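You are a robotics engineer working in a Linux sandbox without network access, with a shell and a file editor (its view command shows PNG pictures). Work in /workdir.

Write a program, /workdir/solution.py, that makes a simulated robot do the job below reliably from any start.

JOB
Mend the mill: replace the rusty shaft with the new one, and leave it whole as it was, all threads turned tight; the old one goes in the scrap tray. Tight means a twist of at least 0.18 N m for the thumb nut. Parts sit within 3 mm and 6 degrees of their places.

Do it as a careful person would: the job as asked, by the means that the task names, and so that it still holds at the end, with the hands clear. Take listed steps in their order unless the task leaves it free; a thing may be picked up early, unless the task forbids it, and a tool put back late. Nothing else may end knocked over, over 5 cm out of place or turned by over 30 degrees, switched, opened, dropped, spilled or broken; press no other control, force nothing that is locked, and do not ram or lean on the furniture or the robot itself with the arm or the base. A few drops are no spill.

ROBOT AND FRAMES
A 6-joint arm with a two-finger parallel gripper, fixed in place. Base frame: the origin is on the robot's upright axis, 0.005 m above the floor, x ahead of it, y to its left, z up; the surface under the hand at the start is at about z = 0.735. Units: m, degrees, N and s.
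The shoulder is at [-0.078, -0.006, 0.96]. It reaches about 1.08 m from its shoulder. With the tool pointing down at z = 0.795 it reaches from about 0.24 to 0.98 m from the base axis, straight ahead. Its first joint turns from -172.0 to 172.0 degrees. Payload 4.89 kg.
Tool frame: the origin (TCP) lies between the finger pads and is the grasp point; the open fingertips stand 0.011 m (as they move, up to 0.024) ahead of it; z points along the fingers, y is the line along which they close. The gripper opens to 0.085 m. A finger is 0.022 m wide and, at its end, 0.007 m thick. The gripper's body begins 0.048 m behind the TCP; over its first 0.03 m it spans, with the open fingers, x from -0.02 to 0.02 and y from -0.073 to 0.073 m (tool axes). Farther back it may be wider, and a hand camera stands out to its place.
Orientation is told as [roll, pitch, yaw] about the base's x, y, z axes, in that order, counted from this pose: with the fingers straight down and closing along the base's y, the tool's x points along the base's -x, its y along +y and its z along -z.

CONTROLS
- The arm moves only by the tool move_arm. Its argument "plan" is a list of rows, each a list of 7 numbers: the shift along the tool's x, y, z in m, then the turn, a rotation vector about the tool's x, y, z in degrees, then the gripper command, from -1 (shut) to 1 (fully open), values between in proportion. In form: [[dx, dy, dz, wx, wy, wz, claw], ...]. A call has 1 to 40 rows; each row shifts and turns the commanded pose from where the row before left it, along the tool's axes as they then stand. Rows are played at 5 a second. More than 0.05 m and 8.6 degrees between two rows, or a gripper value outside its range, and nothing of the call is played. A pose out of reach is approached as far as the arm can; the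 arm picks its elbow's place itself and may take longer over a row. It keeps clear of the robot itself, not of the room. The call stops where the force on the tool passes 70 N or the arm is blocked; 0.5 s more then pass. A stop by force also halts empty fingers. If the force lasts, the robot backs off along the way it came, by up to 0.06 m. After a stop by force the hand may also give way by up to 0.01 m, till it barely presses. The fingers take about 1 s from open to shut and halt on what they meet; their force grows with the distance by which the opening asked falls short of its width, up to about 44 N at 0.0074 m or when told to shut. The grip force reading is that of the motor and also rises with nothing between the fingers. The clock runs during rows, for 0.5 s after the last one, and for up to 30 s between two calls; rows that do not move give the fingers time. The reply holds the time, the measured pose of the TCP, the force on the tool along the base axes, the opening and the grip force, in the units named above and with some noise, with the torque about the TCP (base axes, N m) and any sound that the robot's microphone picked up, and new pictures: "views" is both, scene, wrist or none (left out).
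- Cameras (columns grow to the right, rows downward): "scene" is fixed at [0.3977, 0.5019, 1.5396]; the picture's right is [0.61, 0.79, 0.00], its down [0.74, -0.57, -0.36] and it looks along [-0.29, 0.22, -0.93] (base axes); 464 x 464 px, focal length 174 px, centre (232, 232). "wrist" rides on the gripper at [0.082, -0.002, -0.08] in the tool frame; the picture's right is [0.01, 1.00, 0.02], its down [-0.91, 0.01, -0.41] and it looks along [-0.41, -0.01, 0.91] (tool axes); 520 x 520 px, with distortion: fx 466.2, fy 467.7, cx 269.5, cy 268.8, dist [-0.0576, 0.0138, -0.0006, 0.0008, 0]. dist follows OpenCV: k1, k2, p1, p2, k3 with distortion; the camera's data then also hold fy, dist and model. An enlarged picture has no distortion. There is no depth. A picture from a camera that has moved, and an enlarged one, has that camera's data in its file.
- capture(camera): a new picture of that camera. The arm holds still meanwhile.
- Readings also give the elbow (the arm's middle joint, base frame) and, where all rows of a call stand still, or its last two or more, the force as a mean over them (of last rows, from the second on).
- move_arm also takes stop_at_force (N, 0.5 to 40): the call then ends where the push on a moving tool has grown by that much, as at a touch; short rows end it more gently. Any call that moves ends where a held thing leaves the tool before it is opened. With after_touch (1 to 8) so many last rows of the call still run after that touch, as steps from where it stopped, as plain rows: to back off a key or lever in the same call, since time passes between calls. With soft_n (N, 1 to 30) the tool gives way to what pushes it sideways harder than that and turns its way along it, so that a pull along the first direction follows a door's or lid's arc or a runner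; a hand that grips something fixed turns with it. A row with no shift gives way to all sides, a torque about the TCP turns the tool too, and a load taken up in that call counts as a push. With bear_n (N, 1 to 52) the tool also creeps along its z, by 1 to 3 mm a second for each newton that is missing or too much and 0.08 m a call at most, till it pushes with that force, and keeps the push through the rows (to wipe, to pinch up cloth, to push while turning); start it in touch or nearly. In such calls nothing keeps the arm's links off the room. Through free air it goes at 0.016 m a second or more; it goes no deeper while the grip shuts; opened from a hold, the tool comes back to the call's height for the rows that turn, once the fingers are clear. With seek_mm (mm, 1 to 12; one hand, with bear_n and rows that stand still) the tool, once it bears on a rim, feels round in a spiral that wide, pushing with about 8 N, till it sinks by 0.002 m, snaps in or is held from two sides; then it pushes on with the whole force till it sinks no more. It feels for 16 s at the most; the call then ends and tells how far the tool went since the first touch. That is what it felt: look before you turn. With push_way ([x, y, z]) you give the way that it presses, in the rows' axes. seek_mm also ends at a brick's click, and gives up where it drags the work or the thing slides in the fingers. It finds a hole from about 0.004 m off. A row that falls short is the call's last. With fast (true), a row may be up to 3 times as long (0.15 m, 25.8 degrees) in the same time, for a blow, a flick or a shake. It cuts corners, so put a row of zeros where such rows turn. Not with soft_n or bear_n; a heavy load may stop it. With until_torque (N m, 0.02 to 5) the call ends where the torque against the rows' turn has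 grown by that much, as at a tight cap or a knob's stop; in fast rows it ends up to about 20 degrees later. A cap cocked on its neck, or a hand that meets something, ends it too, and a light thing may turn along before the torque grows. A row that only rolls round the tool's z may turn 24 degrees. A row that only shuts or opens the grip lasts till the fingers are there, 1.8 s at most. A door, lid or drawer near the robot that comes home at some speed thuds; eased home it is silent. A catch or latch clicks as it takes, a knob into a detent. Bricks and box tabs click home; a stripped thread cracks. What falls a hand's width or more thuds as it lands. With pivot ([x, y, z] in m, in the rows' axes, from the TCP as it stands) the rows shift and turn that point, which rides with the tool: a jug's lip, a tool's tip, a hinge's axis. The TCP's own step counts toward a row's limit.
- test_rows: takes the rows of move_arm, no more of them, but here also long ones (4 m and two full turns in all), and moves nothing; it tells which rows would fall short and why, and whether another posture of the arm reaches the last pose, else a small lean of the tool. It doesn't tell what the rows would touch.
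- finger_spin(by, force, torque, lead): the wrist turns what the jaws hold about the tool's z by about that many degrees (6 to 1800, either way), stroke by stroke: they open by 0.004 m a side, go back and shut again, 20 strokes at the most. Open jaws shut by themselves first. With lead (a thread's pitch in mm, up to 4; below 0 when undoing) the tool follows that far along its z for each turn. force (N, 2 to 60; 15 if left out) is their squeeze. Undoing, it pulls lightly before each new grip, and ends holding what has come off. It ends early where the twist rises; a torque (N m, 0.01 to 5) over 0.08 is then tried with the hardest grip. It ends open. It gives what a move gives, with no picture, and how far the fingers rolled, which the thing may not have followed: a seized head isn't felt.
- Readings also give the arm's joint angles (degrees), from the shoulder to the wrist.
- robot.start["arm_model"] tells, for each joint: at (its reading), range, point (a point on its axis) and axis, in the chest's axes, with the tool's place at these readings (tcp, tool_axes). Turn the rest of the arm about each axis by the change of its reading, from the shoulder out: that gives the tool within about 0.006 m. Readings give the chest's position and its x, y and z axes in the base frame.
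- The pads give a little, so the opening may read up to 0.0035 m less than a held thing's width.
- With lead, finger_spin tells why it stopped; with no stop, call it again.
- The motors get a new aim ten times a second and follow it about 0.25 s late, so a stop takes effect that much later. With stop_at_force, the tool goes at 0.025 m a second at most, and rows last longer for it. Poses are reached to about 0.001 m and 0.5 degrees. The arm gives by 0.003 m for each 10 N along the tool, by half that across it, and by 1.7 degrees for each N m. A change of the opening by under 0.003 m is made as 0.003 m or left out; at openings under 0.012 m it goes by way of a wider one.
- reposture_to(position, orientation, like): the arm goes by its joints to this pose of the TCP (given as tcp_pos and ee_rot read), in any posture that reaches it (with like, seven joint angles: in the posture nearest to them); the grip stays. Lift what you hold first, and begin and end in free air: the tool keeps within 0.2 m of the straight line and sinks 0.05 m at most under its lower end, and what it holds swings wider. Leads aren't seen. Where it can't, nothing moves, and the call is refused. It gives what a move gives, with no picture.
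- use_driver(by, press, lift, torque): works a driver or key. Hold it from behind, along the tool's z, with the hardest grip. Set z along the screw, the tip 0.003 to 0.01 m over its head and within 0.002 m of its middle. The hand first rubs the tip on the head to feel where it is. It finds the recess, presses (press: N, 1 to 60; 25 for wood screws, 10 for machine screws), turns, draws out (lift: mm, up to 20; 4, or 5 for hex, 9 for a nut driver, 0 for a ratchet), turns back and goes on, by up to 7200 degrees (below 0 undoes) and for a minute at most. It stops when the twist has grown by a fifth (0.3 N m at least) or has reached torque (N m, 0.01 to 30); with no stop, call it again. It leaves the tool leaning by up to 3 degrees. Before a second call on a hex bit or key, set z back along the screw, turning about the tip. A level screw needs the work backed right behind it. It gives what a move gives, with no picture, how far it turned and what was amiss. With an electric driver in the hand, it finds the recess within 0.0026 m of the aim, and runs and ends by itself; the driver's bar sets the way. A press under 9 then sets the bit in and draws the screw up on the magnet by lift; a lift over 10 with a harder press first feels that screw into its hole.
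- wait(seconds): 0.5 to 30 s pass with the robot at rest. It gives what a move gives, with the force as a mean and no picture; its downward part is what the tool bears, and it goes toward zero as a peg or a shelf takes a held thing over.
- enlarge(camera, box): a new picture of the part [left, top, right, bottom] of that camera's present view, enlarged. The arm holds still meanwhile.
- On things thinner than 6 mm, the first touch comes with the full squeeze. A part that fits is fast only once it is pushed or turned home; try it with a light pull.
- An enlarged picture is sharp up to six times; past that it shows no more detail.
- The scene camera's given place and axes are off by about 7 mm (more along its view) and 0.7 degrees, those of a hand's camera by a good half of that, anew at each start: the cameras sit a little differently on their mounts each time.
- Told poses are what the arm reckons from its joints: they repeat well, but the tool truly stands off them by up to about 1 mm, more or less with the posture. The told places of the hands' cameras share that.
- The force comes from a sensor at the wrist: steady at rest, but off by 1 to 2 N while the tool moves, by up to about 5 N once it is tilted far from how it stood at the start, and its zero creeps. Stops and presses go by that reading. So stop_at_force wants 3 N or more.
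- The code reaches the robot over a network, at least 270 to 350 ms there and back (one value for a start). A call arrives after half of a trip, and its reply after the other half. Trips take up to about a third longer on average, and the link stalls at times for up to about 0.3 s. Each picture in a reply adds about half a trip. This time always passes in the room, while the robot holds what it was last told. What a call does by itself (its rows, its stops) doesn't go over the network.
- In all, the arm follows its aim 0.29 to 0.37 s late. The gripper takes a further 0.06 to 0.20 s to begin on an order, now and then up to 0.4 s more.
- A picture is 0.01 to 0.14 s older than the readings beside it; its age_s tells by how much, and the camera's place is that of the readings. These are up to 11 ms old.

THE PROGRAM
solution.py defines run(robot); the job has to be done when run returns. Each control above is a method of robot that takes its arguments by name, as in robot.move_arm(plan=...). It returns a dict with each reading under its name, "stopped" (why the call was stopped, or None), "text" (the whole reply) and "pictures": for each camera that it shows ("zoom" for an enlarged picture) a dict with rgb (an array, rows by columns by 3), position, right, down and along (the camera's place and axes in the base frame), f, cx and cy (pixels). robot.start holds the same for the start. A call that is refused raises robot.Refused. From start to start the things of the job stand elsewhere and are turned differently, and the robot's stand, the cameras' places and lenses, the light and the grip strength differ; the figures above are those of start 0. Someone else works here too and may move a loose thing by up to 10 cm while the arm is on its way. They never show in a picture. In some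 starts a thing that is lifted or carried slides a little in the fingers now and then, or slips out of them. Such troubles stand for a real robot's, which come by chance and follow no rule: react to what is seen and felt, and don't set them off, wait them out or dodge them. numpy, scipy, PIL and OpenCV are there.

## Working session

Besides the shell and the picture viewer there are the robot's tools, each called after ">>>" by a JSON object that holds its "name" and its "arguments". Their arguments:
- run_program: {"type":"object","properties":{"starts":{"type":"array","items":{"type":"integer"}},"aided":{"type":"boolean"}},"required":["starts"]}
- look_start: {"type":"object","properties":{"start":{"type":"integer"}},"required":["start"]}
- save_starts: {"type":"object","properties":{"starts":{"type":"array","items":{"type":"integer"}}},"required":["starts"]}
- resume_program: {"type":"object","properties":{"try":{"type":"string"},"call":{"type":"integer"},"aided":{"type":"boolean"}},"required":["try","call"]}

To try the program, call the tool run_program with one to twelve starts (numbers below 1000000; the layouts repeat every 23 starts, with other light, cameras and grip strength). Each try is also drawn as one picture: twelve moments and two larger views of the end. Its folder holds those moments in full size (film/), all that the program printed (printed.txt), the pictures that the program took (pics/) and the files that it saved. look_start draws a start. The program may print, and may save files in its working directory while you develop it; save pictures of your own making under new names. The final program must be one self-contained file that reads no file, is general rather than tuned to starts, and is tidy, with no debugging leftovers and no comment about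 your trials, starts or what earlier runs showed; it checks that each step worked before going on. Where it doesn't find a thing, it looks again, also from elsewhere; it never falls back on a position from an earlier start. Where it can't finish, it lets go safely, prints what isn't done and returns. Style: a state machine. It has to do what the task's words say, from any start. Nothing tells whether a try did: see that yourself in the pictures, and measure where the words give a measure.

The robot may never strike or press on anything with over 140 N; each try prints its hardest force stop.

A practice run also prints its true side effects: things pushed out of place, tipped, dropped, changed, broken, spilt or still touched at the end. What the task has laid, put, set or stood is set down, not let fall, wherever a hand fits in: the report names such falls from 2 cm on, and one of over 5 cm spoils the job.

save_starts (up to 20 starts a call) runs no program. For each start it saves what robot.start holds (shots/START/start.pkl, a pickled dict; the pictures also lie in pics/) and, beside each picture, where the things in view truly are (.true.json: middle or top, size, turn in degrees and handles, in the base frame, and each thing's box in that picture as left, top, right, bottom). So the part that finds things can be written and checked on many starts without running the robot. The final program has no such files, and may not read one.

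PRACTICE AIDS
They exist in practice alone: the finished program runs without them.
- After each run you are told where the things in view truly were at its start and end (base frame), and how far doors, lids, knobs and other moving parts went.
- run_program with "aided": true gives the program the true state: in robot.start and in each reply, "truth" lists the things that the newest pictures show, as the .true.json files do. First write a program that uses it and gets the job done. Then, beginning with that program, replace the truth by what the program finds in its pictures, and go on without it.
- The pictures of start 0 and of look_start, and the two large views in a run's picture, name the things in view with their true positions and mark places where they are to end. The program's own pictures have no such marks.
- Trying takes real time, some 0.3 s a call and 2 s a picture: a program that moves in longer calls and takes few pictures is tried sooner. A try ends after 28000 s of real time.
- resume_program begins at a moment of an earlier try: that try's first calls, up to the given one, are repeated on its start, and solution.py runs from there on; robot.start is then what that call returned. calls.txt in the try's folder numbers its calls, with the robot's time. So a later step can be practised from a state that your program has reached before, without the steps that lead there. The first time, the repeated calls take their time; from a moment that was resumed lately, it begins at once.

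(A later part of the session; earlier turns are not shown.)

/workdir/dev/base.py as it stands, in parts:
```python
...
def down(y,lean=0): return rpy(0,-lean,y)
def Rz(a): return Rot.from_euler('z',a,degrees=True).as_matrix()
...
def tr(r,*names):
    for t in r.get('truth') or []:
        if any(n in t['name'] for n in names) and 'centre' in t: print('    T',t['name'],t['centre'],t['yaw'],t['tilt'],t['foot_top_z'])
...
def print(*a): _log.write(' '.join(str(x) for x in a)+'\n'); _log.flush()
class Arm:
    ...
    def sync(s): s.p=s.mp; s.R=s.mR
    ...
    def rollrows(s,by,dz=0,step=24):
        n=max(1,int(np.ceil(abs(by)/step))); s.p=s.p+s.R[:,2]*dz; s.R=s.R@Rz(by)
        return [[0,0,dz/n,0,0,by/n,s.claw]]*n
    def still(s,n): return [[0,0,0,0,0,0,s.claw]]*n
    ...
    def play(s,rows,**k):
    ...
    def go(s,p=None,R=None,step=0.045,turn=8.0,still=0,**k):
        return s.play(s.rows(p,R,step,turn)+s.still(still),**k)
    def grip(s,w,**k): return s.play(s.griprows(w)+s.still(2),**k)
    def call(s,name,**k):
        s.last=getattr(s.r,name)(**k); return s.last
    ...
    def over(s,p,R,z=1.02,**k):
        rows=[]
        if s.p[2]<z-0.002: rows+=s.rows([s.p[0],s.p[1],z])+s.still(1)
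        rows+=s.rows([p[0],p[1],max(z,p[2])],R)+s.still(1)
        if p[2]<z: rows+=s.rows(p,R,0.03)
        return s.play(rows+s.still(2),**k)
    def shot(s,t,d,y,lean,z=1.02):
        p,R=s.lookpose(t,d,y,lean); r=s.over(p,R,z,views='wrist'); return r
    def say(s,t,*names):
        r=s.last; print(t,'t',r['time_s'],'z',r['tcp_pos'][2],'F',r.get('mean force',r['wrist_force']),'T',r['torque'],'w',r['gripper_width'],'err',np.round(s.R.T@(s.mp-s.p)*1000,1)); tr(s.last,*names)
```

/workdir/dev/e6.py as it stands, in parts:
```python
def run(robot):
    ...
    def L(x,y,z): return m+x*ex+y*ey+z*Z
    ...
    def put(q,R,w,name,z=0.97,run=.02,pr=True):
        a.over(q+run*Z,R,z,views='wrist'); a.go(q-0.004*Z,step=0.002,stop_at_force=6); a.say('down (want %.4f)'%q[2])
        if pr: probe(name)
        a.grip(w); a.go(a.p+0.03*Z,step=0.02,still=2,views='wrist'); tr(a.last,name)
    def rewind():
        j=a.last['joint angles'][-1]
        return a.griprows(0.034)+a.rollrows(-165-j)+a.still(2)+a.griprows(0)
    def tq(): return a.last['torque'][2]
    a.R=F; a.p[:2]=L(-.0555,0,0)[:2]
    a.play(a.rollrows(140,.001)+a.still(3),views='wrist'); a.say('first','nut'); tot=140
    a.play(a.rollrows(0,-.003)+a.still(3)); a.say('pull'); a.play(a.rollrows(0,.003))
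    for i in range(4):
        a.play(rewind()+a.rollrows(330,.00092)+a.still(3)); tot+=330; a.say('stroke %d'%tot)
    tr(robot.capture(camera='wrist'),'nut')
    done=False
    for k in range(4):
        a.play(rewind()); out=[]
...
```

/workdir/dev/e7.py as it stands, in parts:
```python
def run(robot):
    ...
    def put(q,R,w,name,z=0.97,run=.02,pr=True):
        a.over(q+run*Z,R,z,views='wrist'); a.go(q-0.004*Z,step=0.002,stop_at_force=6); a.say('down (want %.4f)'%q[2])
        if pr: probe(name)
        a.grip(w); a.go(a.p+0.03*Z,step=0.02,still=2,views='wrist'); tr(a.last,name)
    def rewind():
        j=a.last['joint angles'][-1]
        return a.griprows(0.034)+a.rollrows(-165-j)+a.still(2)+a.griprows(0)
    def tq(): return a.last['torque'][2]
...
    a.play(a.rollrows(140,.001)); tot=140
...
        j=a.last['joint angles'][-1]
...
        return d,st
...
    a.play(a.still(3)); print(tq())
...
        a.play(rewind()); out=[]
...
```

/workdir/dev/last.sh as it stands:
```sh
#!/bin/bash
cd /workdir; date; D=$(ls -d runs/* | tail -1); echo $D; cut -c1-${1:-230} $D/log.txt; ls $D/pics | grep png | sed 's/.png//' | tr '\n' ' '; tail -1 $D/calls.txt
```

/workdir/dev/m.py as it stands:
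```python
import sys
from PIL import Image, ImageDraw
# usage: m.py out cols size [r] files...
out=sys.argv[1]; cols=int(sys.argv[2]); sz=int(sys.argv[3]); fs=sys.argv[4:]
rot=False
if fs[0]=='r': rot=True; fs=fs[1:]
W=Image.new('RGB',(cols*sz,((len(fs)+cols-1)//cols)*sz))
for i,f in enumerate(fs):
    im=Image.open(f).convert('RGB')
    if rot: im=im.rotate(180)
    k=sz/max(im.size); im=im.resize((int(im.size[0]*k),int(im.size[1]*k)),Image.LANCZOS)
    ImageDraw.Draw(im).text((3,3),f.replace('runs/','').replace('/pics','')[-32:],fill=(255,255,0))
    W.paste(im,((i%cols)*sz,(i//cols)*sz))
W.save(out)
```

```bash
/workdir/dev/last.sh | grep -v "chest\|elbow\|0.143, 0.659"
```

```text
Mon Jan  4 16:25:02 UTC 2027
runs/010_start0
first t 526.5 z 0.914 F [1.74, -2.01, 2.45] T [-0.09, -0.07, 0.03] w 0.0249 err [-0.8 -0.1 -0.7]
    T thumb nut [0.198, 0.766, 0.892] 34.0 0 [0.885, 0.899]
pull t 528.4 z 0.914 F [-0.79, -2.09, -2.88] T [-0.1, -0.15, 0.01] w 0.0249 err [-0.8 -0.1  2.3]
stroke 470 t 538.5 z 0.9122 F [0.33, 0.48, -0.05] T [-0.09, 0.03, 0.01] w 0.0249 err [0.1 0.1 0.2]
stroke 800 t 547.5 z 0.9113 F [0.32, 0.92, 2.84] T [-0.07, 0.09, 0.04] w 0.0244 err [0.3 0.2 0.2]
stroke 1130 t 556.3 z 0.9096 F [0.19, 1.14, 0.55] T [-0.11, 0.03, 0.03] w 0.0241 err [0.  0.  0.9]
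stroke 1460 t 565.3 z 0.9082 F [-0.09, 0.67, 2.21] T [-0.04, 0.07, 0.03] w 0.0241 err [-0.   0.2  1.4]
    T thumb nut [0.198, 0.766, 0.888] 154.0 0 [0.882, 0.895]
1790 [0.03, 0.03, 0.03, 0.04, 0.04, 0.03, 0.03, 0.03, 0.03, 0.03, 0.03, -0.01, 0.04, 0.03, 0.03, 0.04, 0.03, 0.04, 0.05, 0.04, -0.01, 0.04]
2120 [0.03, 0.04, 0.03, 0.05, 0.03, 0.03, 0.03, 0.03, 0.05, 0.03, 0.05, 0.04, 0.05, 0.04, 0.04, 0.03, 0.05, 0.03, 0.04, 0.05, 0.04, 0.04]
2405 [0.04, 0.04, 0.05, 0.05, 0.04, 0.05, 0.04, 0.05, 0.04, 0.05, 0.04, 0.02, 0.07, 0.07, 0.07, 0.08, 0.07, 0.09, 0.12]
2 0.08 121.9 None
4 0.07 123.9 None
6 0.09 125.8 None
8 0.08 127.8 None
10 0.08 129.8 None
12 0.08 132.0 None
14 0.07 133.9 None
16 0.07 135.9 None
18 0.06 138.1 None
20 0.06 140.1 None
22 0.07 142.1 None
24 0.07 144.1 None
26 0.07 146.0 None
28 0.07 148.0 None
30 0.07 150.2 None
0.06
0.06
0.05
done t 689.5 z 0.9078 F [-0.2, 0.18, -0.6] T [0.01, 0.04, 0.01] w 0.0336 err [ 0.2  0.2 -0.8]
    T thumb nut [0.198, 0.766, 0.886] -98.0 0 [0.879, 0.893]
lifted nut t 705.0 z 0.7933 F [0.16, 0.65, -0.34] T [-0.12, 0.06, 0.01] w 0.0249 err [ 0.4 -0.1  0.2]
    T thumb nut [0.143, 0.658, 0.771] 149.0 0 [0.764, 0.778]
   stopped in row 6: the force on the tool changed by as much as was aske
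nut down t 710.9 z 0.9244 F [-0.2, 0.7, -0.1] T [-0.09, 0.02, 0.03] w 0.0249 err [ 0.4 -0.7  0. ]
    T thumb nut [0.287, 0.698, 0.902] 149.0 0 [0.896, 0.909]
stroke 470 t 722.7 z 0.9227 F [-0.5, 1.0, 2.7] T [-0.09, 0.01, 0.04] w 0.0 err [-0.3  0.  -0.2]
stroke 518 t 730.0 z 0.9224 F [0.3, -0.2, 2.4] T [0.01, -0.03, 0.03] w 0.0 err [-0.3 -0.5 -0.8]
time_s: 730.0
tcp_pos: [0.2852, 0.6977, 0.9224]
ee_rot: [-0.2, 0.0, 178.7]
wrist_force: [0.3, -0.2, 2.4]
torque: [0.01, -0.03, 0.03]
gripper_width: 0.0
grasp_force: 35.0
joint angles: [61.5, 36.6, 0.0, 73.9, 110.6, 89.9, -117.1]
joints allow a turn about the tool's z of: [290.0, -50.0]
stopped in row 3: the held thing left the tool; the commanded pose is now the measured one
0.01
tight t 740.5 z 0.9224 F [0.5, 0.2, -0.2] T [-0.01, 0.1, 0.02] w 0.0 err [-0.1 -0.2  0. ]
None [61.6, 36.5, 0.0, 74.0, 110.8, 90.1, -77.3]
done t 742.6 z 0.9224 F [0.61, 0.44, 0.08] T [-0.05, 0.05, 0.02] w 0.0339 err [0. 0. 0.]
    T thumb nut [0.286, 0.698, 0.892] -138.0 0 [0.885, 0.899]
lifted collar t 758.1 z 0.7941 F [-0.19, 0.15, -0.49] T [-0.03, 0.0, 0.0] w 0.0213 err [ 0.5 -0.2  0.4]
    T spacer collar [0.192, 0.619, 0.775] -38.0 0 [0.765, 0.785]
   stopped in row 22: the force on the tool changed by as much as was ask
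down (want 0.9095) t 767.1 z 0.9102 F [0.0, 1.1, 1.1] T [-0.08, 0.02, 0.02] w 0.0213 err [ 0.5 -0.3  0. ]
probe collar [(0.8, -7.6), (1.8, -2.5), (0.7, -5.7), (2.2, -3.5)]
    T spacer collar [0.242, 0.732, 0.891] -40.0 2 [0.88, 0.901]
lifted crank t 797.2 z 0.795 F [0.18, 0.38, -0.99] T [-0.08, 0.1, -0.01] w 0.0137 err [ 0.1 -0.4  0. ]
    T mill crank [0.258, 0.529, 0.787] -38.0 0 [0.765, 0.809]
   stopped in row 8: the force on the tool changed by as much as was aske
down (want 0.9280) t 803.4 z 0.9448 F [0.6, 0.3, 0.3] T [0.0, 0.12, 0.02] w 0.0137 err [ 0.4 -0.1  0. ]
probe crank [(3.2, -0.3), (2.8, 0.5), (2.7, 0.1), (3.4, -0.8)]
    T mill crank [0.274, 0.707, 0.927] -37.0 12 [0.895, 0.958]
217_wrist 218_wrist 226_wrist 315_wrist 322_wrist 324_wrist 333_wrist 341_wrist 342_wrist 352_wrist 358_wrist 359_wrist 369_wrist 318 821.0 s move_arm
```

View /tmp/m.png

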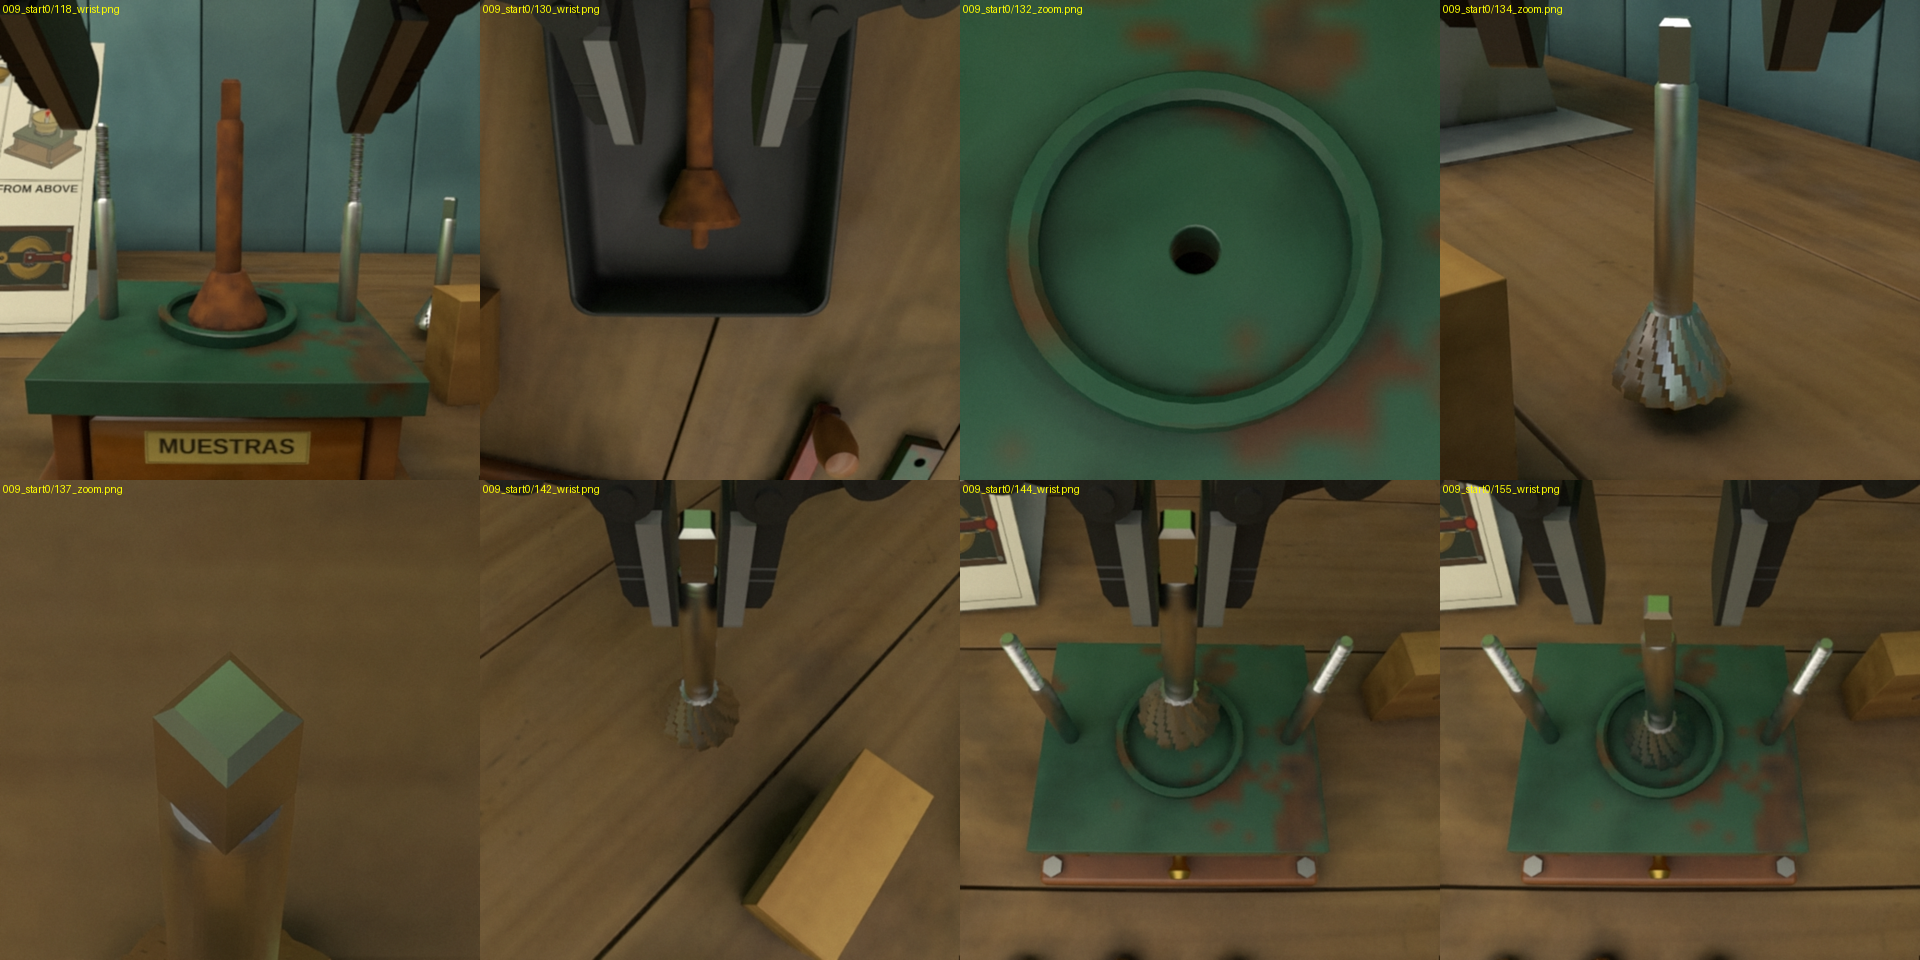

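```bash
cd /workdir && grep " 710.9" runs/010_start0/calls.txt; python3 - <<'E'
s=open('dev/e6.py').read()
s=s[:s.index("    a.R=F; a.p[:2]")]
s+='''    a.call('move_arm',plan=a.still(3),bear_n=6,seek_mm=3,views='wrist'); print([ (k,v) for k,v in a.last.items() if k not in robot.start or k=='stopped']); a.sync(); a.say('seek','nut')
    a.R=F; a.p[:2]=L(.0555,0,0)[:2]; a.sync()
    a.play(a.rollrows(140,.001)); tot=140
    def extra(): return [(k,v) for k,v in a.last.items() if k not in robot.start and k!='mean force' and not k.startswith('stopped')]
    def spin(by,step,tq_):
        j=a.last['joint angles'][-1]
        a.last=robot.move_arm(plan=a.rollrows(by,.001*by/360,step),until_torque=tq_); d=a.last['joint angles'][-1]-j
        st=a.last['stopped']
        if st: a.sync()
        print('spin',round(d,1),a.last['time_s'],a.last['torque'],a.last['wrist_force'],a.last['gripper_width'],extra(),st and st[:150])
        return d,st
    for i in range(9):
        a.play(rewind()); d,st=spin(330,24,.1); tot+=d
        if st: break
    print(tot); tr(robot.capture(camera='wrist'),'nut','bar')
    a.play(a.still(3)); print(tq())
    for k in range(2):
        a.play(rewind()); out=[]
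        for i in range(30):
            a.play(a.rollrows(10,.001/36)); out.append(tq())
            if extra(): print(extra())
            if abs(tq())>.3: break
        print(out); tr(robot.capture(camera='wrist'),'nut','bar')
        if abs(tq())>.3: break
    a.grip(.034); a.go(a.p+.06*Z); a.play(a.rollrows(18-a.last['joint angles'][-1])); a.sync()
    a.over(L(-.0555,0,.9075),F,.97,views='wrist'); tr(a.last,'nut','bar')
    a.call('finger_spin',by=360,lead=1.0,force=30,torque=.25); print(a.last['time_s'],extra(),a.last['stopped']); tr(robot.capture(camera='wrist'),'nut','bar')
'''
open('dev/e7.py','w').write(s)
E
cat dev/base.py dev/e7.py > solution.py
```

```text
275 710.9 s move_arm
```

>>> {"name": "resume_program", "arguments": {"try": "010_start0", "call": 275, "aided": true}}

```text
start 0: the program ran to its end; ended at 805 s after 47 calls; force stops 0; side effects: the hand isn't clear of mill shaft; picture: runs/011_start0/film.png
truly, at the start (base frame, m): new shaft middle [0.465, 0.733, 0.794], turned -84.0 degrees; ring burr middle [0.242, 0.732, 0.82], turned -38.0 degrees; brass hopper middle [0.242, 0.732, 0.848], turned -38.0 degrees; bridge bar middle [0.242, 0.732, 0.876], turned -38.0 degrees; mill crank middle [0.273, 0.708, 0.92], turned -38.0 degrees; thumb nut middle [0.198, 0.766, 0.887], turned 176.0 degrees; rusty shaft middle [0.242, 0.732, 0.856], turned -38.0 degrees; scrap tray top [0.47, 0.51, 0.738], turned -23.0 degrees
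truly, at the end (base frame, m): new shaft middle [0.242, 0.732, 0.856], turned -38.0 degrees; ring burr middle [0.242, 0.731, 0.821], turned -36.0 degrees; brass hopper middle [0.242, 0.732, 0.849], turned -39.0 degrees; bridge bar middle [0.241, 0.732, 0.876], turned -39.0 degrees; spacer collar middle [0.193, 0.62, 0.745], turned -38.0 degrees; mill crank middle [0.258, 0.53, 0.757], turned -38.0 degrees; thumb nut middle [0.198, 0.766, 0.886], turned -94.0 degrees; rusty shaft middle [0.473, 0.508, 0.751], turned -113.0 degrees; scrap tray top [0.47, 0.51, 0.738], turned -23.0 degrees; grounds box middle [0.233, 0.721, 0.769], turned -38.0 degrees; wooden block middle [0.41, 0.674, 0.769], turned -33.0 degrees; leaflet middle [0.115, 1.102, 0.864], turned -33.0 degrees; scrap tray middle [0.47, 0.51, 0.753], turned -23.0 degrees
```

```bash
/workdir/dev/last.sh 600
```

```text
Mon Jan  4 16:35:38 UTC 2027
runs/011_start0
[('stopped', 'stopped in row 3: it sank and bears again, or is held from two sides; the commanded pose is now the measured one'), ('mean force', [-1.3, -0.24, 3.87]), ('the tool went since the first touch', [-0.0008, -0.0004, -0.0097]), ('stopped in row 3', 'it sank and bears again, or is held from two sides; the commanded pose is now the measured one')]
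seek t 714.8 z 0.9143 F [-1.3, -0.24, 3.87] T [-0.08, -0.02, -0.01] w 0.0249 err [0. 0. 0.]
    T thumb nut [0.286, 0.698, 0.892] 149.0 0 [0.885, 0.899]
spin 330.3 727.0 [-0.08, -0.01, 0.03] [1.4, -1.6, 2.5] 0.0235 [] None
spin 329.8 737.5 [0.03, 0.04, 0.09] [1.3, 2.7, 2.5] 0.0241 [] None
spin 18.9 744.4 [-0.07, 0.03, -0.03] [0.1, 0.7, 0.3] 0.0244 [] stopped in row 3: the torque grew by the amount asked; the commanded pose is now the measured one
818.9999999999999
    T bridge bar [0.242, 0.733, 0.876] -38.0 2 [0.869, 0.884]
    T thumb nut [0.285, 0.698, 0.89] 57.0 0 [0.883, 0.897]
-0.01
[0.04, 0.08, 0.07, 0.08, 0.08, 0.09, 0.14, 0.11, 0.12, 0.13, 0.12, 0.24, 0.13, 0.14, 0.14, 0.12, 0.2, 0.15, 0.13, 0.14, 0.2, 0.26, 0.08, 0.29, 0.17, 0.15, 0.16, 0.18, 0.36]
    T bridge bar [0.241, 0.732, 0.876] -39.0 2 [0.87, 0.883]
    T thumb nut [0.198, 0.766, 0.886] -92.0 0 [0.879, 0.893]
    T thumb nut [0.285, 0.698, 0.889] 156.0 0 [0.883, 0.896]
    T bridge bar [0.241, 0.732, 0.876] -39.0 2 [0.87, 0.883]
    T thumb nut [0.198, 0.766, 0.886] -92.0 0 [0.879, 0.893]
804.8 [('fingers rolled', 1.0), ('strokes', 2)] the twist at the wrist rose to the torque asked for
    T bridge bar [0.241, 0.732, 0.876] -39.0 2 [0.87, 0.883]
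    T thumb nut [0.198, 0.766, 0.886] -94.0 0 [0.879, 0.893]
326_wrist 328_wrist 336_wrist 369_wrist 374_wrist 376_wrist 322 805.0 s capture
```

```bash
cd /workdir
cat > dev/e8.py <<'E'
def run(robot):
    a=Arm(robot); shots=[]
    def keep(tag): r=dict(a.last); r['tag']=tag; shots.append(r)
    b0=np.degrees(np.arctan2(a.p[1],a.p[0]-.06))
    for db in (0,35,-35):
        b=b0+db; a.go(np.array([.06,0,1.15])+.5*Rz(b)[:,0],down(b),still=2,views='wrist'); keep('sweep')
    h=[t for s in shots for t in s['truth'] if t['name']=='brass hopper'][0]
    m=np.array([*h['centre'][:2],0]); yaw=h['yaw']; T=h['centre'][2]-.113
    ex=Rz(yaw)[:,0]; ey=Rz(yaw)[:,1]
    def L(x,y,z): return m+x*ex+y*ey+z*Z
    for x in (-.2,.05,.3):
        a.go(L(x,-.26,1.15),down(yaw+90),still=2,views='wrist'); keep('table')
    for dy,l,d in [(0,0,.28),(-80,0,.25),(0,35,.25),(80,0,.25)]:
        a.shot(L(0,0,T+.12),d,yaw+90+dy,l,T+.26); keep('calib')
    c=robot.start['pictures']['scene']; v=a.p+.07*Z-c['position']; dd=v@c['along']
    u=c['cx']+c['f']*(v@c['right'])/dd; w=c['cy']+c['f']*(v@c['down'])/dd; hh=max(39,c['f']*.15/dd)
    try: a.call('enlarge',camera='scene',box=[int(u-hh),int(w-hh),int(u+hh),int(w+hh)]); keep('hand')
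    except robot.Refused as e: print(e)
    pickle.dump(shots,open('shots.pkl','wb'))
E
cat dev/base.py dev/e8.py > solution.py
```

```text
(no output)
```

>>> {"name": "run_program", "arguments": {"starts": [0,1,3,4,5,8,11,12,13,17,19,35], "aided": true}}

```text
start 0: the program ran to its end; ended at 34 s after 11 calls; force stops 0; side effects: none; picture: runs/012_start0/film.png
truly, at the start (base frame, m): new shaft middle [0.465, 0.733, 0.794], turned -84.0 degrees; ring burr middle [0.242, 0.732, 0.82], turned -38.0 degrees; brass hopper middle [0.242, 0.732, 0.848], turned -38.0 degrees; bridge bar middle [0.242, 0.732, 0.876], turned -38.0 degrees; mill crank middle [0.273, 0.708, 0.92], turned -38.0 degrees; thumb nut middle [0.198, 0.766, 0.887], turned 176.0 degrees; rusty shaft middle [0.242, 0.732, 0.856], turned -38.0 degrees; scrap tray top [0.47, 0.51, 0.738], turned -23.0 degrees
truly, at the end (base frame, m): new shaft middle [0.465, 0.733, 0.794], turned -84.0 degrees; ring burr middle [0.242, 0.732, 0.82], turned -38.0 degrees; brass hopper middle [0.242, 0.732, 0.848], turned -38.0 degrees; bridge bar middle [0.242, 0.732, 0.876], turned -38.0 degrees; spacer collar middle [0.242, 0.732, 0.89], turned -38.0 degrees; mill crank middle [0.273, 0.708, 0.92], turned -38.0 degrees; thumb nut middle [0.198, 0.766, 0.887], turned 176.0 degrees; thumb nut middle [0.286, 0.698, 0.888], turned 113.0 degrees; rusty shaft middle [0.242, 0.732, 0.856], turned -38.0 degrees; scrap tray top [0.47, 0.51, 0.738], turned -23.0 degrees; grounds box middle [0.233, 0.721, 0.769], turned -38.0 degrees; wooden block middle [0.41, 0.674, 0.769], turned -33.0 degrees; scrap tray middle [0.47, 0.51, 0.753], turned -23.0 degrees; leaflet middle [0.115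, 1.102, 0.864], turned -33.0 degrees

start 1: the program ran to its end; ended at 36 s after 11 calls; force stops 0; side effects: none; picture: runs/012_start1/film.png
truly, at the start (base frame, m): ring burr middle [0.688, 0.238, 0.82], turned -94.0 degrees; brass hopper middle [0.688, 0.238, 0.848], turned -94.0 degrees; bridge bar middle [0.688, 0.237, 0.876], turned -94.0 degrees; spacer collar middle [0.688, 0.237, 0.891], turned -94.0 degrees; mill crank middle [0.686, 0.198, 0.922], turned -94.0 degrees; thumb nut middle [0.692, 0.294, 0.889], turned -138.0 degrees; thumb nut middle [0.684, 0.181, 0.889], turned 134.0 degrees; rusty shaft middle [0.688, 0.237, 0.857], turned -94.0 degrees; scrap tray top [0.617, -0.073, 0.736], turned -77.0 degrees
truly, at the end (base frame, m): new shaft middle [0.766, 0.22, 0.793], turned 170.0 degrees; ring burr middle [0.688, 0.238, 0.82], turned -94.0 degrees; brass hopper middle [0.688, 0.238, 0.848], turned -94.0 degrees; bridge bar middle [0.688, 0.237, 0.876], turned -94.0 degrees; spacer collar middle [0.688, 0.237, 0.891], turned -94.0 degrees; mill crank middle [0.686, 0.198, 0.922], turned -94.0 degrees; thumb nut middle [0.692, 0.294, 0.889], turned -138.0 degrees; thumb nut middle [0.684, 0.181, 0.889], turned 134.0 degrees; rusty shaft middle [0.688, 0.237, 0.857], turned -94.0 degrees; scrap tray top [0.617, -0.073, 0.736], turned -77.0 degrees; grounds box middle [0.674, 0.239, 0.767], turned -94.0 degrees; wooden block middle [0.752, 0.05, 0.748], turned -112.0 degrees; scrap tray middle [0.617, -0.073, 0.751], turned -77.0 degrees

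start 3: the program ran to its end; ended at 36 s after 11 calls; force stops 0; side effects: none; picture: runs/012_start3/film.png
truly, at the start (base frame, m): new shaft middle [0.645, 0.618, 0.795], turned -150.0 degrees; brass hopper middle [0.391, 0.717, 0.848], turned -38.0 degrees; bridge bar middle [0.391, 0.717, 0.876], turned -38.0 degrees; mill crank middle [0.421, 0.693, 0.92], turned -38.0 degrees; scrap tray top [0.622, 0.459, 0.74], turned -30.0 degrees
truly, at the end (base frame, m): new shaft middle [0.645, 0.618, 0.795], turned -150.0 degrees; ring burr middle [0.391, 0.717, 0.821], turned -38.0 degrees; brass hopper middle [0.391, 0.717, 0.848], turned -38.0 degrees; bridge bar middle [0.391, 0.717, 0.876], turned -38.0 degrees; spacer collar middle [0.392, 0.717, 0.89], turned -38.0 degrees; mill crank middle [0.421, 0.693, 0.92], turned -38.0 degrees; thumb nut middle [0.348, 0.751, 0.889], turned -43.0 degrees; thumb nut middle [0.434, 0.683, 0.888], turned -134.0 degrees; rusty shaft middle [0.391, 0.717, 0.857], turned -38.0 degrees; scrap tray top [0.622, 0.459, 0.74], turned -30.0 degrees; grounds box middle [0.383, 0.706, 0.771], turned -38.0 degrees; wooden block middle [0.541, 0.684, 0.771], turned 48.0 degrees; scrap tray middle [0.622, 0.459, 0.753], turned -30.0 degrees; leaflet middle [0.233, 1.042, 0.864], turned -47.0 degrees

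start 4: the program ran to its end; ended at 37 s after 11 calls; force stops 0; side effects: none; picture: runs/012_start4/film.png
truly, at the start (base frame, m): new shaft middle [0.442, 0.497, 0.805], turned 130.0 degrees; brass hopper middle [0.451, 0.616, 0.859], turned -49.0 degrees; bridge bar middle [0.451, 0.616, 0.886], turned -49.0 degrees; mill crank middle [0.476, 0.587, 0.93], turned -49.0 degrees; thumb nut middle [0.415, 0.658, 0.897], turned -49.0 degrees; scrap tray top [0.612, 0.347, 0.75], turned -31.0 degrees; scrap tray middle [0.612, 0.347, 0.764], turned -31.0 degrees; wooden block middle [0.681, 0.476, 0.761], turned -26.0 degrees
truly, at the end (base frame, m): new shaft middle [0.442, 0.497, 0.805], turned 130.0 degrees; ring burr middle [0.451, 0.616, 0.832], turned -49.0 degrees; brass hopper middle [0.451, 0.616, 0.859], turned -49.0 degrees; bridge bar middle [0.451, 0.616, 0.886], turned -49.0 degrees; spacer collar middle [0.452, 0.616, 0.9], turned -49.0 degrees; mill crank middle [0.476, 0.587, 0.93], turned -49.0 degrees; thumb nut middle [0.415, 0.658, 0.897], turned -49.0 degrees; thumb nut middle [0.487, 0.574, 0.898], turned 64.0 degrees; rusty shaft middle [0.452, 0.616, 0.867], turned -49.0 degrees; scrap tray top [0.612, 0.347, 0.75], turned -31.0 degrees; grounds box middle [0.441, 0.607, 0.781], turned -49.0 degrees; wooden block middle [0.681, 0.476, 0.761], turned -26.0 degrees; leaflet middle [0.496, 0.937, 0.875], turned -60.0 degrees; scrap tray middle [0.612, 0.347, 0.764], turned -31.0 degrees

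start 5: the program ran to its end; ended at 34 s after 11 calls; force stops 0; side effects: none; picture: runs/012_start5/film.png
truly, at the start (base frame, m): new shaft middle [0.399, 0.606, 0.795], turned -53.0 degrees; ring burr middle [0.268, 0.738, 0.822], turned -42.0 degrees; brass hopper middle [0.268, 0.738, 0.85], turned -42.0 degrees; bridge bar middle [0.268, 0.738, 0.879], turned -42.0 degrees; spacer collar middle [0.268, 0.738, 0.894], turned -42.0 degrees; mill crank middle [0.297, 0.712, 0.925], turned -42.0 degrees; thumb nut middle [0.225, 0.776, 0.89], turned -42.0 degrees; rusty shaft middle [0.268, 0.738, 0.859], turned -42.0 degrees; scrap tray top [0.49, 0.472, 0.738], turned -23.0 degrees
truly, at the end (base frame, m):

start 8: the program ran to its end; ended at 33 s after 11 calls; force stops 0; side effects: none; picture: runs/012_start8/film.png
truly, at the start (base frame, m): new shaft middle [0.369, 0.56, 0.793], turned 52.0 degrees; ring burr middle [0.381, 0.74, 0.82], turned -42.0 degrees; brass hopper middle [0.381, 0.74, 0.848], turned -42.0 degrees; bridge bar middle [0.381, 0.74, 0.876], turned -42.0 degrees; mill crank middle [0.41, 0.714, 0.922], turned -42.0 degrees; scrap tray top [0.584, 0.474, 0.737], turned -50.0 degrees
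truly, at the end (base frame, m): new shaft middle [0.369, 0.56, 0.793], turned 52.0 degrees; ring burr middle [0.381, 0.74, 0.82], turned -42.0 degrees; brass hopper middle [0.381, 0.74, 0.848], turned -42.0 degrees; bridge bar middle [0.381, 0.74, 0.876], turned -42.0 degrees; spacer collar middle [0.381, 0.74, 0.891], turned -42.0 degrees; mill crank middle [0.41, 0.714, 0.922], turned -42.0 degrees; thumb nut middle [0.338, 0.778, 0.888], turned 122.0 degrees; thumb nut middle [0.423, 0.703, 0.889], turned 57.0 degrees; rusty shaft middle [0.381, 0.74, 0.857], turned -42.0 degrees; scrap tray top [0.584, 0.474, 0.737], turned -50.0 degrees; grounds box middle [0.371, 0.73, 0.768], turned -42.0 degrees; wooden block middle [0.446, 0.585, 0.748], turned -43.0 degrees; leaflet middle [0.394, 1.055, 0.865], turned -45.0 degrees; scrap tray middle [0.584, 0.474, 0.752], turned -50.0 degrees

start 11: the program ran to its end; ended at 37 s after 11 calls; force stops 0; side effects: none; picture: runs/012_start11/film.png
truly, at the start (base frame, m): new shaft middle [0.38, 0.747, 0.8], turned -108.0 degrees; ring burr middle [0.376, 0.621, 0.826], turned -51.0 degrees; brass hopper middle [0.376, 0.621, 0.852], turned -51.0 degrees; bridge bar middle [0.376, 0.621, 0.879], turned -51.0 degrees; spacer collar middle [0.376, 0.62, 0.893], turned -51.0 degrees; mill crank middle [0.399, 0.591, 0.923], turned -51.0 degrees; thumb nut middle [0.342, 0.663, 0.891], turned 35.0 degrees; thumb nut middle [0.41, 0.579, 0.892], turned -125.0 degrees; rusty shaft middle [0.376, 0.62, 0.86], turned -51.0 degrees; scrap tray top [0.53, 0.342, 0.746], turned -41.0 degrees; grounds box middle [0.365, 0.613, 0.775], turned -51.0 degrees
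truly, at the end (base frame, m): new shaft middle [0.38, 0.747, 0.8], turned -108.0 degrees; ring burr middle [0.376, 0.621, 0.826], turned -51.0 degrees; brass hopper middle [0.376, 0.621, 0.852], turned -51.0 degrees; bridge bar middle [0.376, 0.621, 0.879], turned -51.0 degrees; spacer collar middle [0.376, 0.62, 0.893], turned -51.0 degrees; mill crank middle [0.399, 0.591, 0.923], turned -51.0 degrees; thumb nut middle [0.342, 0.663, 0.891], turned 35.0 degrees; thumb nut middle [0.41, 0.579, 0.892], turned -125.0 degrees; rusty shaft middle [0.376, 0.62, 0.86], turned -51.0 degrees; scrap tray top [0.53, 0.342, 0.746], turned -41.0 degrees; grounds box middle [0.365, 0.613, 0.775], turned -51.0 degrees; wooden block middle [0.511, 0.539, 0.756], turned -59.0 degrees; scrap tray middle [0.53, 0.342, 0.76], turned -41.0 degrees

start 12: the program ran to its end; ended at 36 s after 11 calls; force stops 0; side effects: none; picture: runs/012_start12/film.png
truly, at the start (base frame, m): new shaft middle [0.66, 0.736, 0.796], turned 156.0 degrees; ring burr middle [0.541, 0.692, 0.823], turned -51.0 degrees; brass hopper middle [0.541, 0.692, 0.85], turned -51.0 degrees; bridge bar middle [0.541, 0.692, 0.878], turned -51.0 degrees; spacer collar middle [0.541, 0.692, 0.893], turned -51.0 degrees; mill crank middle [0.565, 0.662, 0.923], turned -51.0 degrees; thumb nut middle [0.576, 0.649, 0.89], turned -38.0 degrees; rusty shaft middle [0.541, 0.692, 0.859], turned -51.0 degrees; scrap tray top [0.739, 0.405, 0.741], turned -43.0 degrees
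truly, at the end (base frame, m): new shaft middle [0.66, 0.736, 0.796], turned 156.0 degrees; ring burr middle [0.541, 0.692, 0.823], turned -51.0 degrees; brass hopper middle [0.541, 0.692, 0.85], turned -51.0 degrees; bridge bar middle [0.541, 0.692, 0.878], turned -51.0 degrees; spacer collar middle [0.541, 0.692, 0.893], turned -51.0 degrees; mill crank middle [0.565, 0.662, 0.923], turned -51.0 degrees; thumb nut middle [0.506, 0.736, 0.89], turned 28.0 degrees; thumb nut middle [0.576, 0.649, 0.89], turned -38.0 degrees; rusty shaft middle [0.541, 0.692, 0.859], turned -51.0 degrees; scrap tray top [0.739, 0.405, 0.741], turned -43.0 degrees; grounds box middle [0.53, 0.684, 0.772], turned -51.0 degrees; wooden block middle [0.744, 0.628, 0.772], turned 45.0 degrees; scrap tray middle [0.739, 0.405, 0.754], turned -43.0 degrees

start 13: the program ran to its end; ended at 33 s after 11 calls; force stops 0; side effects: none; picture: runs/012_start13/film.png
truly, at the start (base frame, m): new shaft middle [0.367, 0.702, 0.8], turned 6.0 degrees; brass hopper middle [0.309, 0.636, 0.852], turned -44.0 degrees; bridge bar middle [0.309, 0.636, 0.879], turned -44.0 degrees; mill crank middle [0.335, 0.61, 0.921], turned -44.0 degrees; thumb nut middle [0.271, 0.673, 0.89], turned 103.0 degrees; scrap tray top [0.517, 0.392, 0.747], turned -34.0 degrees; scrap tray middle [0.517, 0.392, 0.76], turned -34.0 degrees
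truly, at the end (base frame, m): new shaft middle [0.367, 0.702, 0.8], turned 6.0 degrees; ring burr middle [0.309, 0.636, 0.826], turned -44.0 degrees; brass hopper middle [0.309, 0.636, 0.852], turned -44.0 degrees; bridge bar middle [0.309, 0.636, 0.879], turned -44.0 degrees; spacer collar middle [0.309, 0.635, 0.893], turned -44.0 degrees; mill crank middle [0.335, 0.61, 0.921], turned -44.0 degrees; thumb nut middle [0.271, 0.673, 0.89], turned 103.0 degrees; thumb nut middle [0.347, 0.599, 0.891], turned 166.0 degrees; rusty shaft middle [0.309, 0.635, 0.86], turned -44.0 degrees; scrap tray top [0.517, 0.392, 0.747], turned -34.0 degrees; grounds box middle [0.3, 0.626, 0.777], turned -44.0 degrees; wooden block middle [0.464, 0.565, 0.758], turned -31.0 degrees; scrap tray middle [0.517, 0.392, 0.76], turned -34.0 degrees; leaflet middle [0.386, 0.968, 0.868], turned -49.0 degrees

start 17: the program ran to its end; ended at 37 s after 11 calls; force stops 0; side effects: none; picture: runs/012_start17/film.png
truly, at the start (base frame, m): new shaft middle [0.664, 0.62, 0.804], turned 113.0 degrees; ring burr middle [0.424, 0.711, 0.83], turned -48.0 degrees; brass hopper middle [0.423, 0.711, 0.856], turned -48.0 degrees; bridge bar middle [0.423, 0.711, 0.883], turned -48.0 degrees; spacer collar middle [0.423, 0.711, 0.897], turned -48.0 degrees; mill crank middle [0.448, 0.684, 0.926], turned -48.0 degrees; thumb nut middle [0.388, 0.751, 0.893], turned -48.0 degrees; thumb nut middle [0.459, 0.671, 0.895], turned 153.0 degrees; rusty shaft middle [0.423, 0.711, 0.864], turned -48.0 degrees; scrap tray top [0.629, 0.426, 0.751], turned -32.0 degrees; scrap tray middle [0.629, 0.426, 0.766], turned -32.0 degrees; wooden block middle [0.547, 0.618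, 0.762], turned -58.0 degrees
truly, at the end (base frame, m): new shaft middle [0.664, 0.62, 0.804], turned 113.0 degrees; ring burr middle [0.424, 0.711, 0.83], turned -48.0 degrees; brass hopper middle [0.423, 0.711, 0.856], turned -48.0 degrees; bridge bar middle [0.423, 0.711, 0.883], turned -48.0 degrees; spacer collar middle [0.423, 0.711, 0.897], turned -48.0 degrees; mill crank middle [0.448, 0.684, 0.926], turned -48.0 degrees; thumb nut middle [0.388, 0.751, 0.893], turned -48.0 degrees; thumb nut middle [0.459, 0.671, 0.895], turned 153.0 degrees; rusty shaft middle [0.423, 0.711, 0.864], turned -48.0 degrees; scrap tray top [0.629, 0.426, 0.751], turned -32.0 degrees; grounds box middle [0.414, 0.702, 0.78], turned -48.0 degrees; wooden block middle [0.547, 0.618, 0.762], turned -58.0 degrees; scrap tray middle [0.629, 0.426, 0.766], turned -32.0 degrees; leaflet middle [0.472, 1.076, 0.872], turned -58.0 degrees

start 19: the program ran to its end; ended at 37 s after 11 calls; force stops 0; side effects: none; picture: runs/012_start19/film.png
truly, at the start (base frame, m): new shaft middle [0.395, 0.848, 0.802], turned 29.0 degrees; ring burr middle [0.344, 0.743, 0.828], turned -43.0 degrees; brass hopper middle [0.344, 0.743, 0.854], turned -43.0 degrees; bridge bar middle [0.345, 0.743, 0.88], turned -43.0 degrees; spacer collar middle [0.345, 0.743, 0.894], turned -43.0 degrees; mill crank middle [0.372, 0.718, 0.922], turned -43.0 degrees; thumb nut middle [0.306, 0.779, 0.891], turned -41.0 degrees; thumb nut middle [0.383, 0.707, 0.892], turned -100.0 degrees; rusty shaft middle [0.345, 0.743, 0.862], turned -43.0 degrees; scrap tray top [0.547, 0.487, 0.75], turned -46.0 degrees; scrap tray middle [0.547, 0.487, 0.763], turned -46.0 degrees
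truly, at the end (base frame, m): new shaft middle [0.395, 0.848, 0.802], turned 29.0 degrees; ring burr middle [0.344, 0.743, 0.828], turned -43.0 degrees; brass hopper middle [0.344, 0.743, 0.854], turned -43.0 degrees; bridge bar middle [0.345, 0.743, 0.88], turned -43.0 degrees; spacer collar middle [0.345, 0.743, 0.894], turned -43.0 degrees; mill crank middle [0.372, 0.718, 0.922], turned -43.0 degrees; thumb nut middle [0.306, 0.779, 0.891], turned -41.0 degrees; thumb nut middle [0.383, 0.707, 0.892], turned -100.0 degrees; rusty shaft middle [0.345, 0.743, 0.862], turned -43.0 degrees; scrap tray top [0.547, 0.487, 0.75], turned -46.0 degrees; grounds box middle [0.336, 0.734, 0.779], turned -43.0 degrees; wooden block middle [0.516, 0.689, 0.76], turned -3.0 degrees; scrap tray middle [0.547, 0.487, 0.763], turned -46.0 degrees; leaflet middle [0.25, 1.075, 0.869], turned -39.0 degrees

start 35: the program ran to its end; ended at 37 s after 11 calls; force stops 0; side effects: none; picture: runs/012_start35/film.png
truly, at the start (base frame, m): new shaft middle [0.66, 0.736, 0.796], turned 156.0 degrees; ring burr middle [0.541, 0.692, 0.823], turned -51.0 degrees; brass hopper middle [0.541, 0.692, 0.85], turned -51.0 degrees; bridge bar middle [0.541, 0.692, 0.878], turned -51.0 degrees; mill crank middle [0.565, 0.662, 0.923], turned -51.0 degrees; thumb nut middle [0.506, 0.736, 0.89], turned 28.0 degrees; thumb nut middle [0.576, 0.649, 0.89], turned -38.0 degrees; rusty shaft middle [0.541, 0.692, 0.859], turned -51.0 degrees; scrap tray top [0.739, 0.405, 0.741], turned -43.0 degrees
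truly, at the end (base frame, m): new shaft middle [0.66, 0.736, 0.796], turned 156.0 degrees; ring burr middle [0.541, 0.692, 0.823], turned -51.0 degrees; brass hopper middle [0.541, 0.692, 0.85], turned -51.0 degrees; bridge bar middle [0.541, 0.692, 0.878], turned -51.0 degrees; spacer collar middle [0.541, 0.692, 0.893], turned -51.0 degrees; mill crank middle [0.565, 0.662, 0.923], turned -51.0 degrees; thumb nut middle [0.506, 0.736, 0.89], turned 28.0 degrees; thumb nut middle [0.576, 0.649, 0.89], turned -38.0 degrees; rusty shaft middle [0.541, 0.692, 0.859], turned -51.0 degrees; scrap tray top [0.739, 0.405, 0.741], turned -43.0 degrees; grounds box middle [0.53, 0.684, 0.772], turned -51.0 degrees; wooden block middle [0.744, 0.628, 0.772], turned 45.0 degrees; scrap tray middle [0.739, 0.405, 0.754], turned -43.0 degrees
```

```bash
cd /workdir; tail runs/01[2-9]*/log.txt runs/02*/log.txt | grep -v '^$' | tr '\n' ' '; df -h . | tail -1
```

```text
==> runs/012_start0/log.txt <==    OUT OF REACH ==> runs/012_start1/log.txt <== ==> runs/012_start11/log.txt <== ==> runs/012_start12/log.txt <== ==> runs/012_start13/log.txt <==    OUT OF REACH    OUT OF REACH ==> runs/012_start17/log.txt <== ==> runs/012_start19/log.txt <== -40 is not a number from 0 to 464 ==> runs/012_start3/log.txt <== ==> runs/012_start35/log.txt <== ==> runs/012_start4/log.txt <== ==> runs/012_start5/log.txt <==    OUT OF REACH ==> runs/012_start8/log.txt <==    OUT OF REACH    OUT OF REACH /dev/vda        252G  1.7G   80G   2% /tail: cannot open 'runs/02*/log.txt' for reading: No such file or directory
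```

```bash
cd /workdir; python3 - <<'E'
import pickle,glob
from PIL import Image
for s in (0,13,5,8):
    for r in pickle.load(open(f'runs/012_start{s}/shots.pkl','rb')):
        for k,v in r.items():
            if 'reach' in k: print(s,r['tag'],r['tcp_pos'],r['joint angles'],v)
W=Image.new('RGB',(5*380,3*380))
for j,s in enumerate((1,13,17)):
    S=pickle.load(open(f'runs/012_start{s}/shots.pkl','rb'))
    for i,k in enumerate((3,4,5,7,10)):
        p=list(S[k]['pictures'].values())[0]['rgb']
        W.paste(Image.fromarray(p[::-1,::-1] if k<10 else p).resize((380,380),Image.LANCZOS),(i*380,j*380))
W.save('/tmp/m.png')
E
```

```text
0 sweep [-0.1755, 0.4145, 1.1507] [103.3, -4.6, 0.0, 93.2, 88.5, 90.0, -16.4] row 4 (row 4: the arm would meet the robot's body; short by 0.043 m and 5.0 degrees)
13 table [0.2395, 0.2628, 1.1497] [31.0, -27.9, 0.0, 109.7, 81.8, 90.3, 12.8] row 12 (row 12: the arm would meet the robot's body; short by 0.024 m and 2.0 degrees)
13 table [0.2391, 0.2638, 1.1497] [31.1, -27.8, 0.0, 109.6, 81.8, 90.2, 12.9] row 1 (row 1: the arm would meet the robot's body; short by 0.042 m and 7.0 degrees)
5 sweep [-0.2279, 0.4033, 1.1498] [109.8, -2.0, 0.0, 90.9, 88.8, 89.8, -15.7] row 1 (row 1: the arm would meet the robot's body; short by 0.037 m and 5.0 degrees)
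8 sweep [-0.1923, 0.412, 1.1503] [105.5, -3.8, 0.0, 92.7, 89.0, 90.2, -15.6] row 6 (row 6: the arm would meet the robot's body; short by 0.035 m and 4.0 degrees)
8 sweep [-0.1854, 0.4118, 1.1502] [104.6, -4.3, 0.0, 93.1, 89.0, 90.1, -15.9] row 1 (row 1: the arm would meet the robot's body; short by 0.035 m and 4.0 degrees)
```

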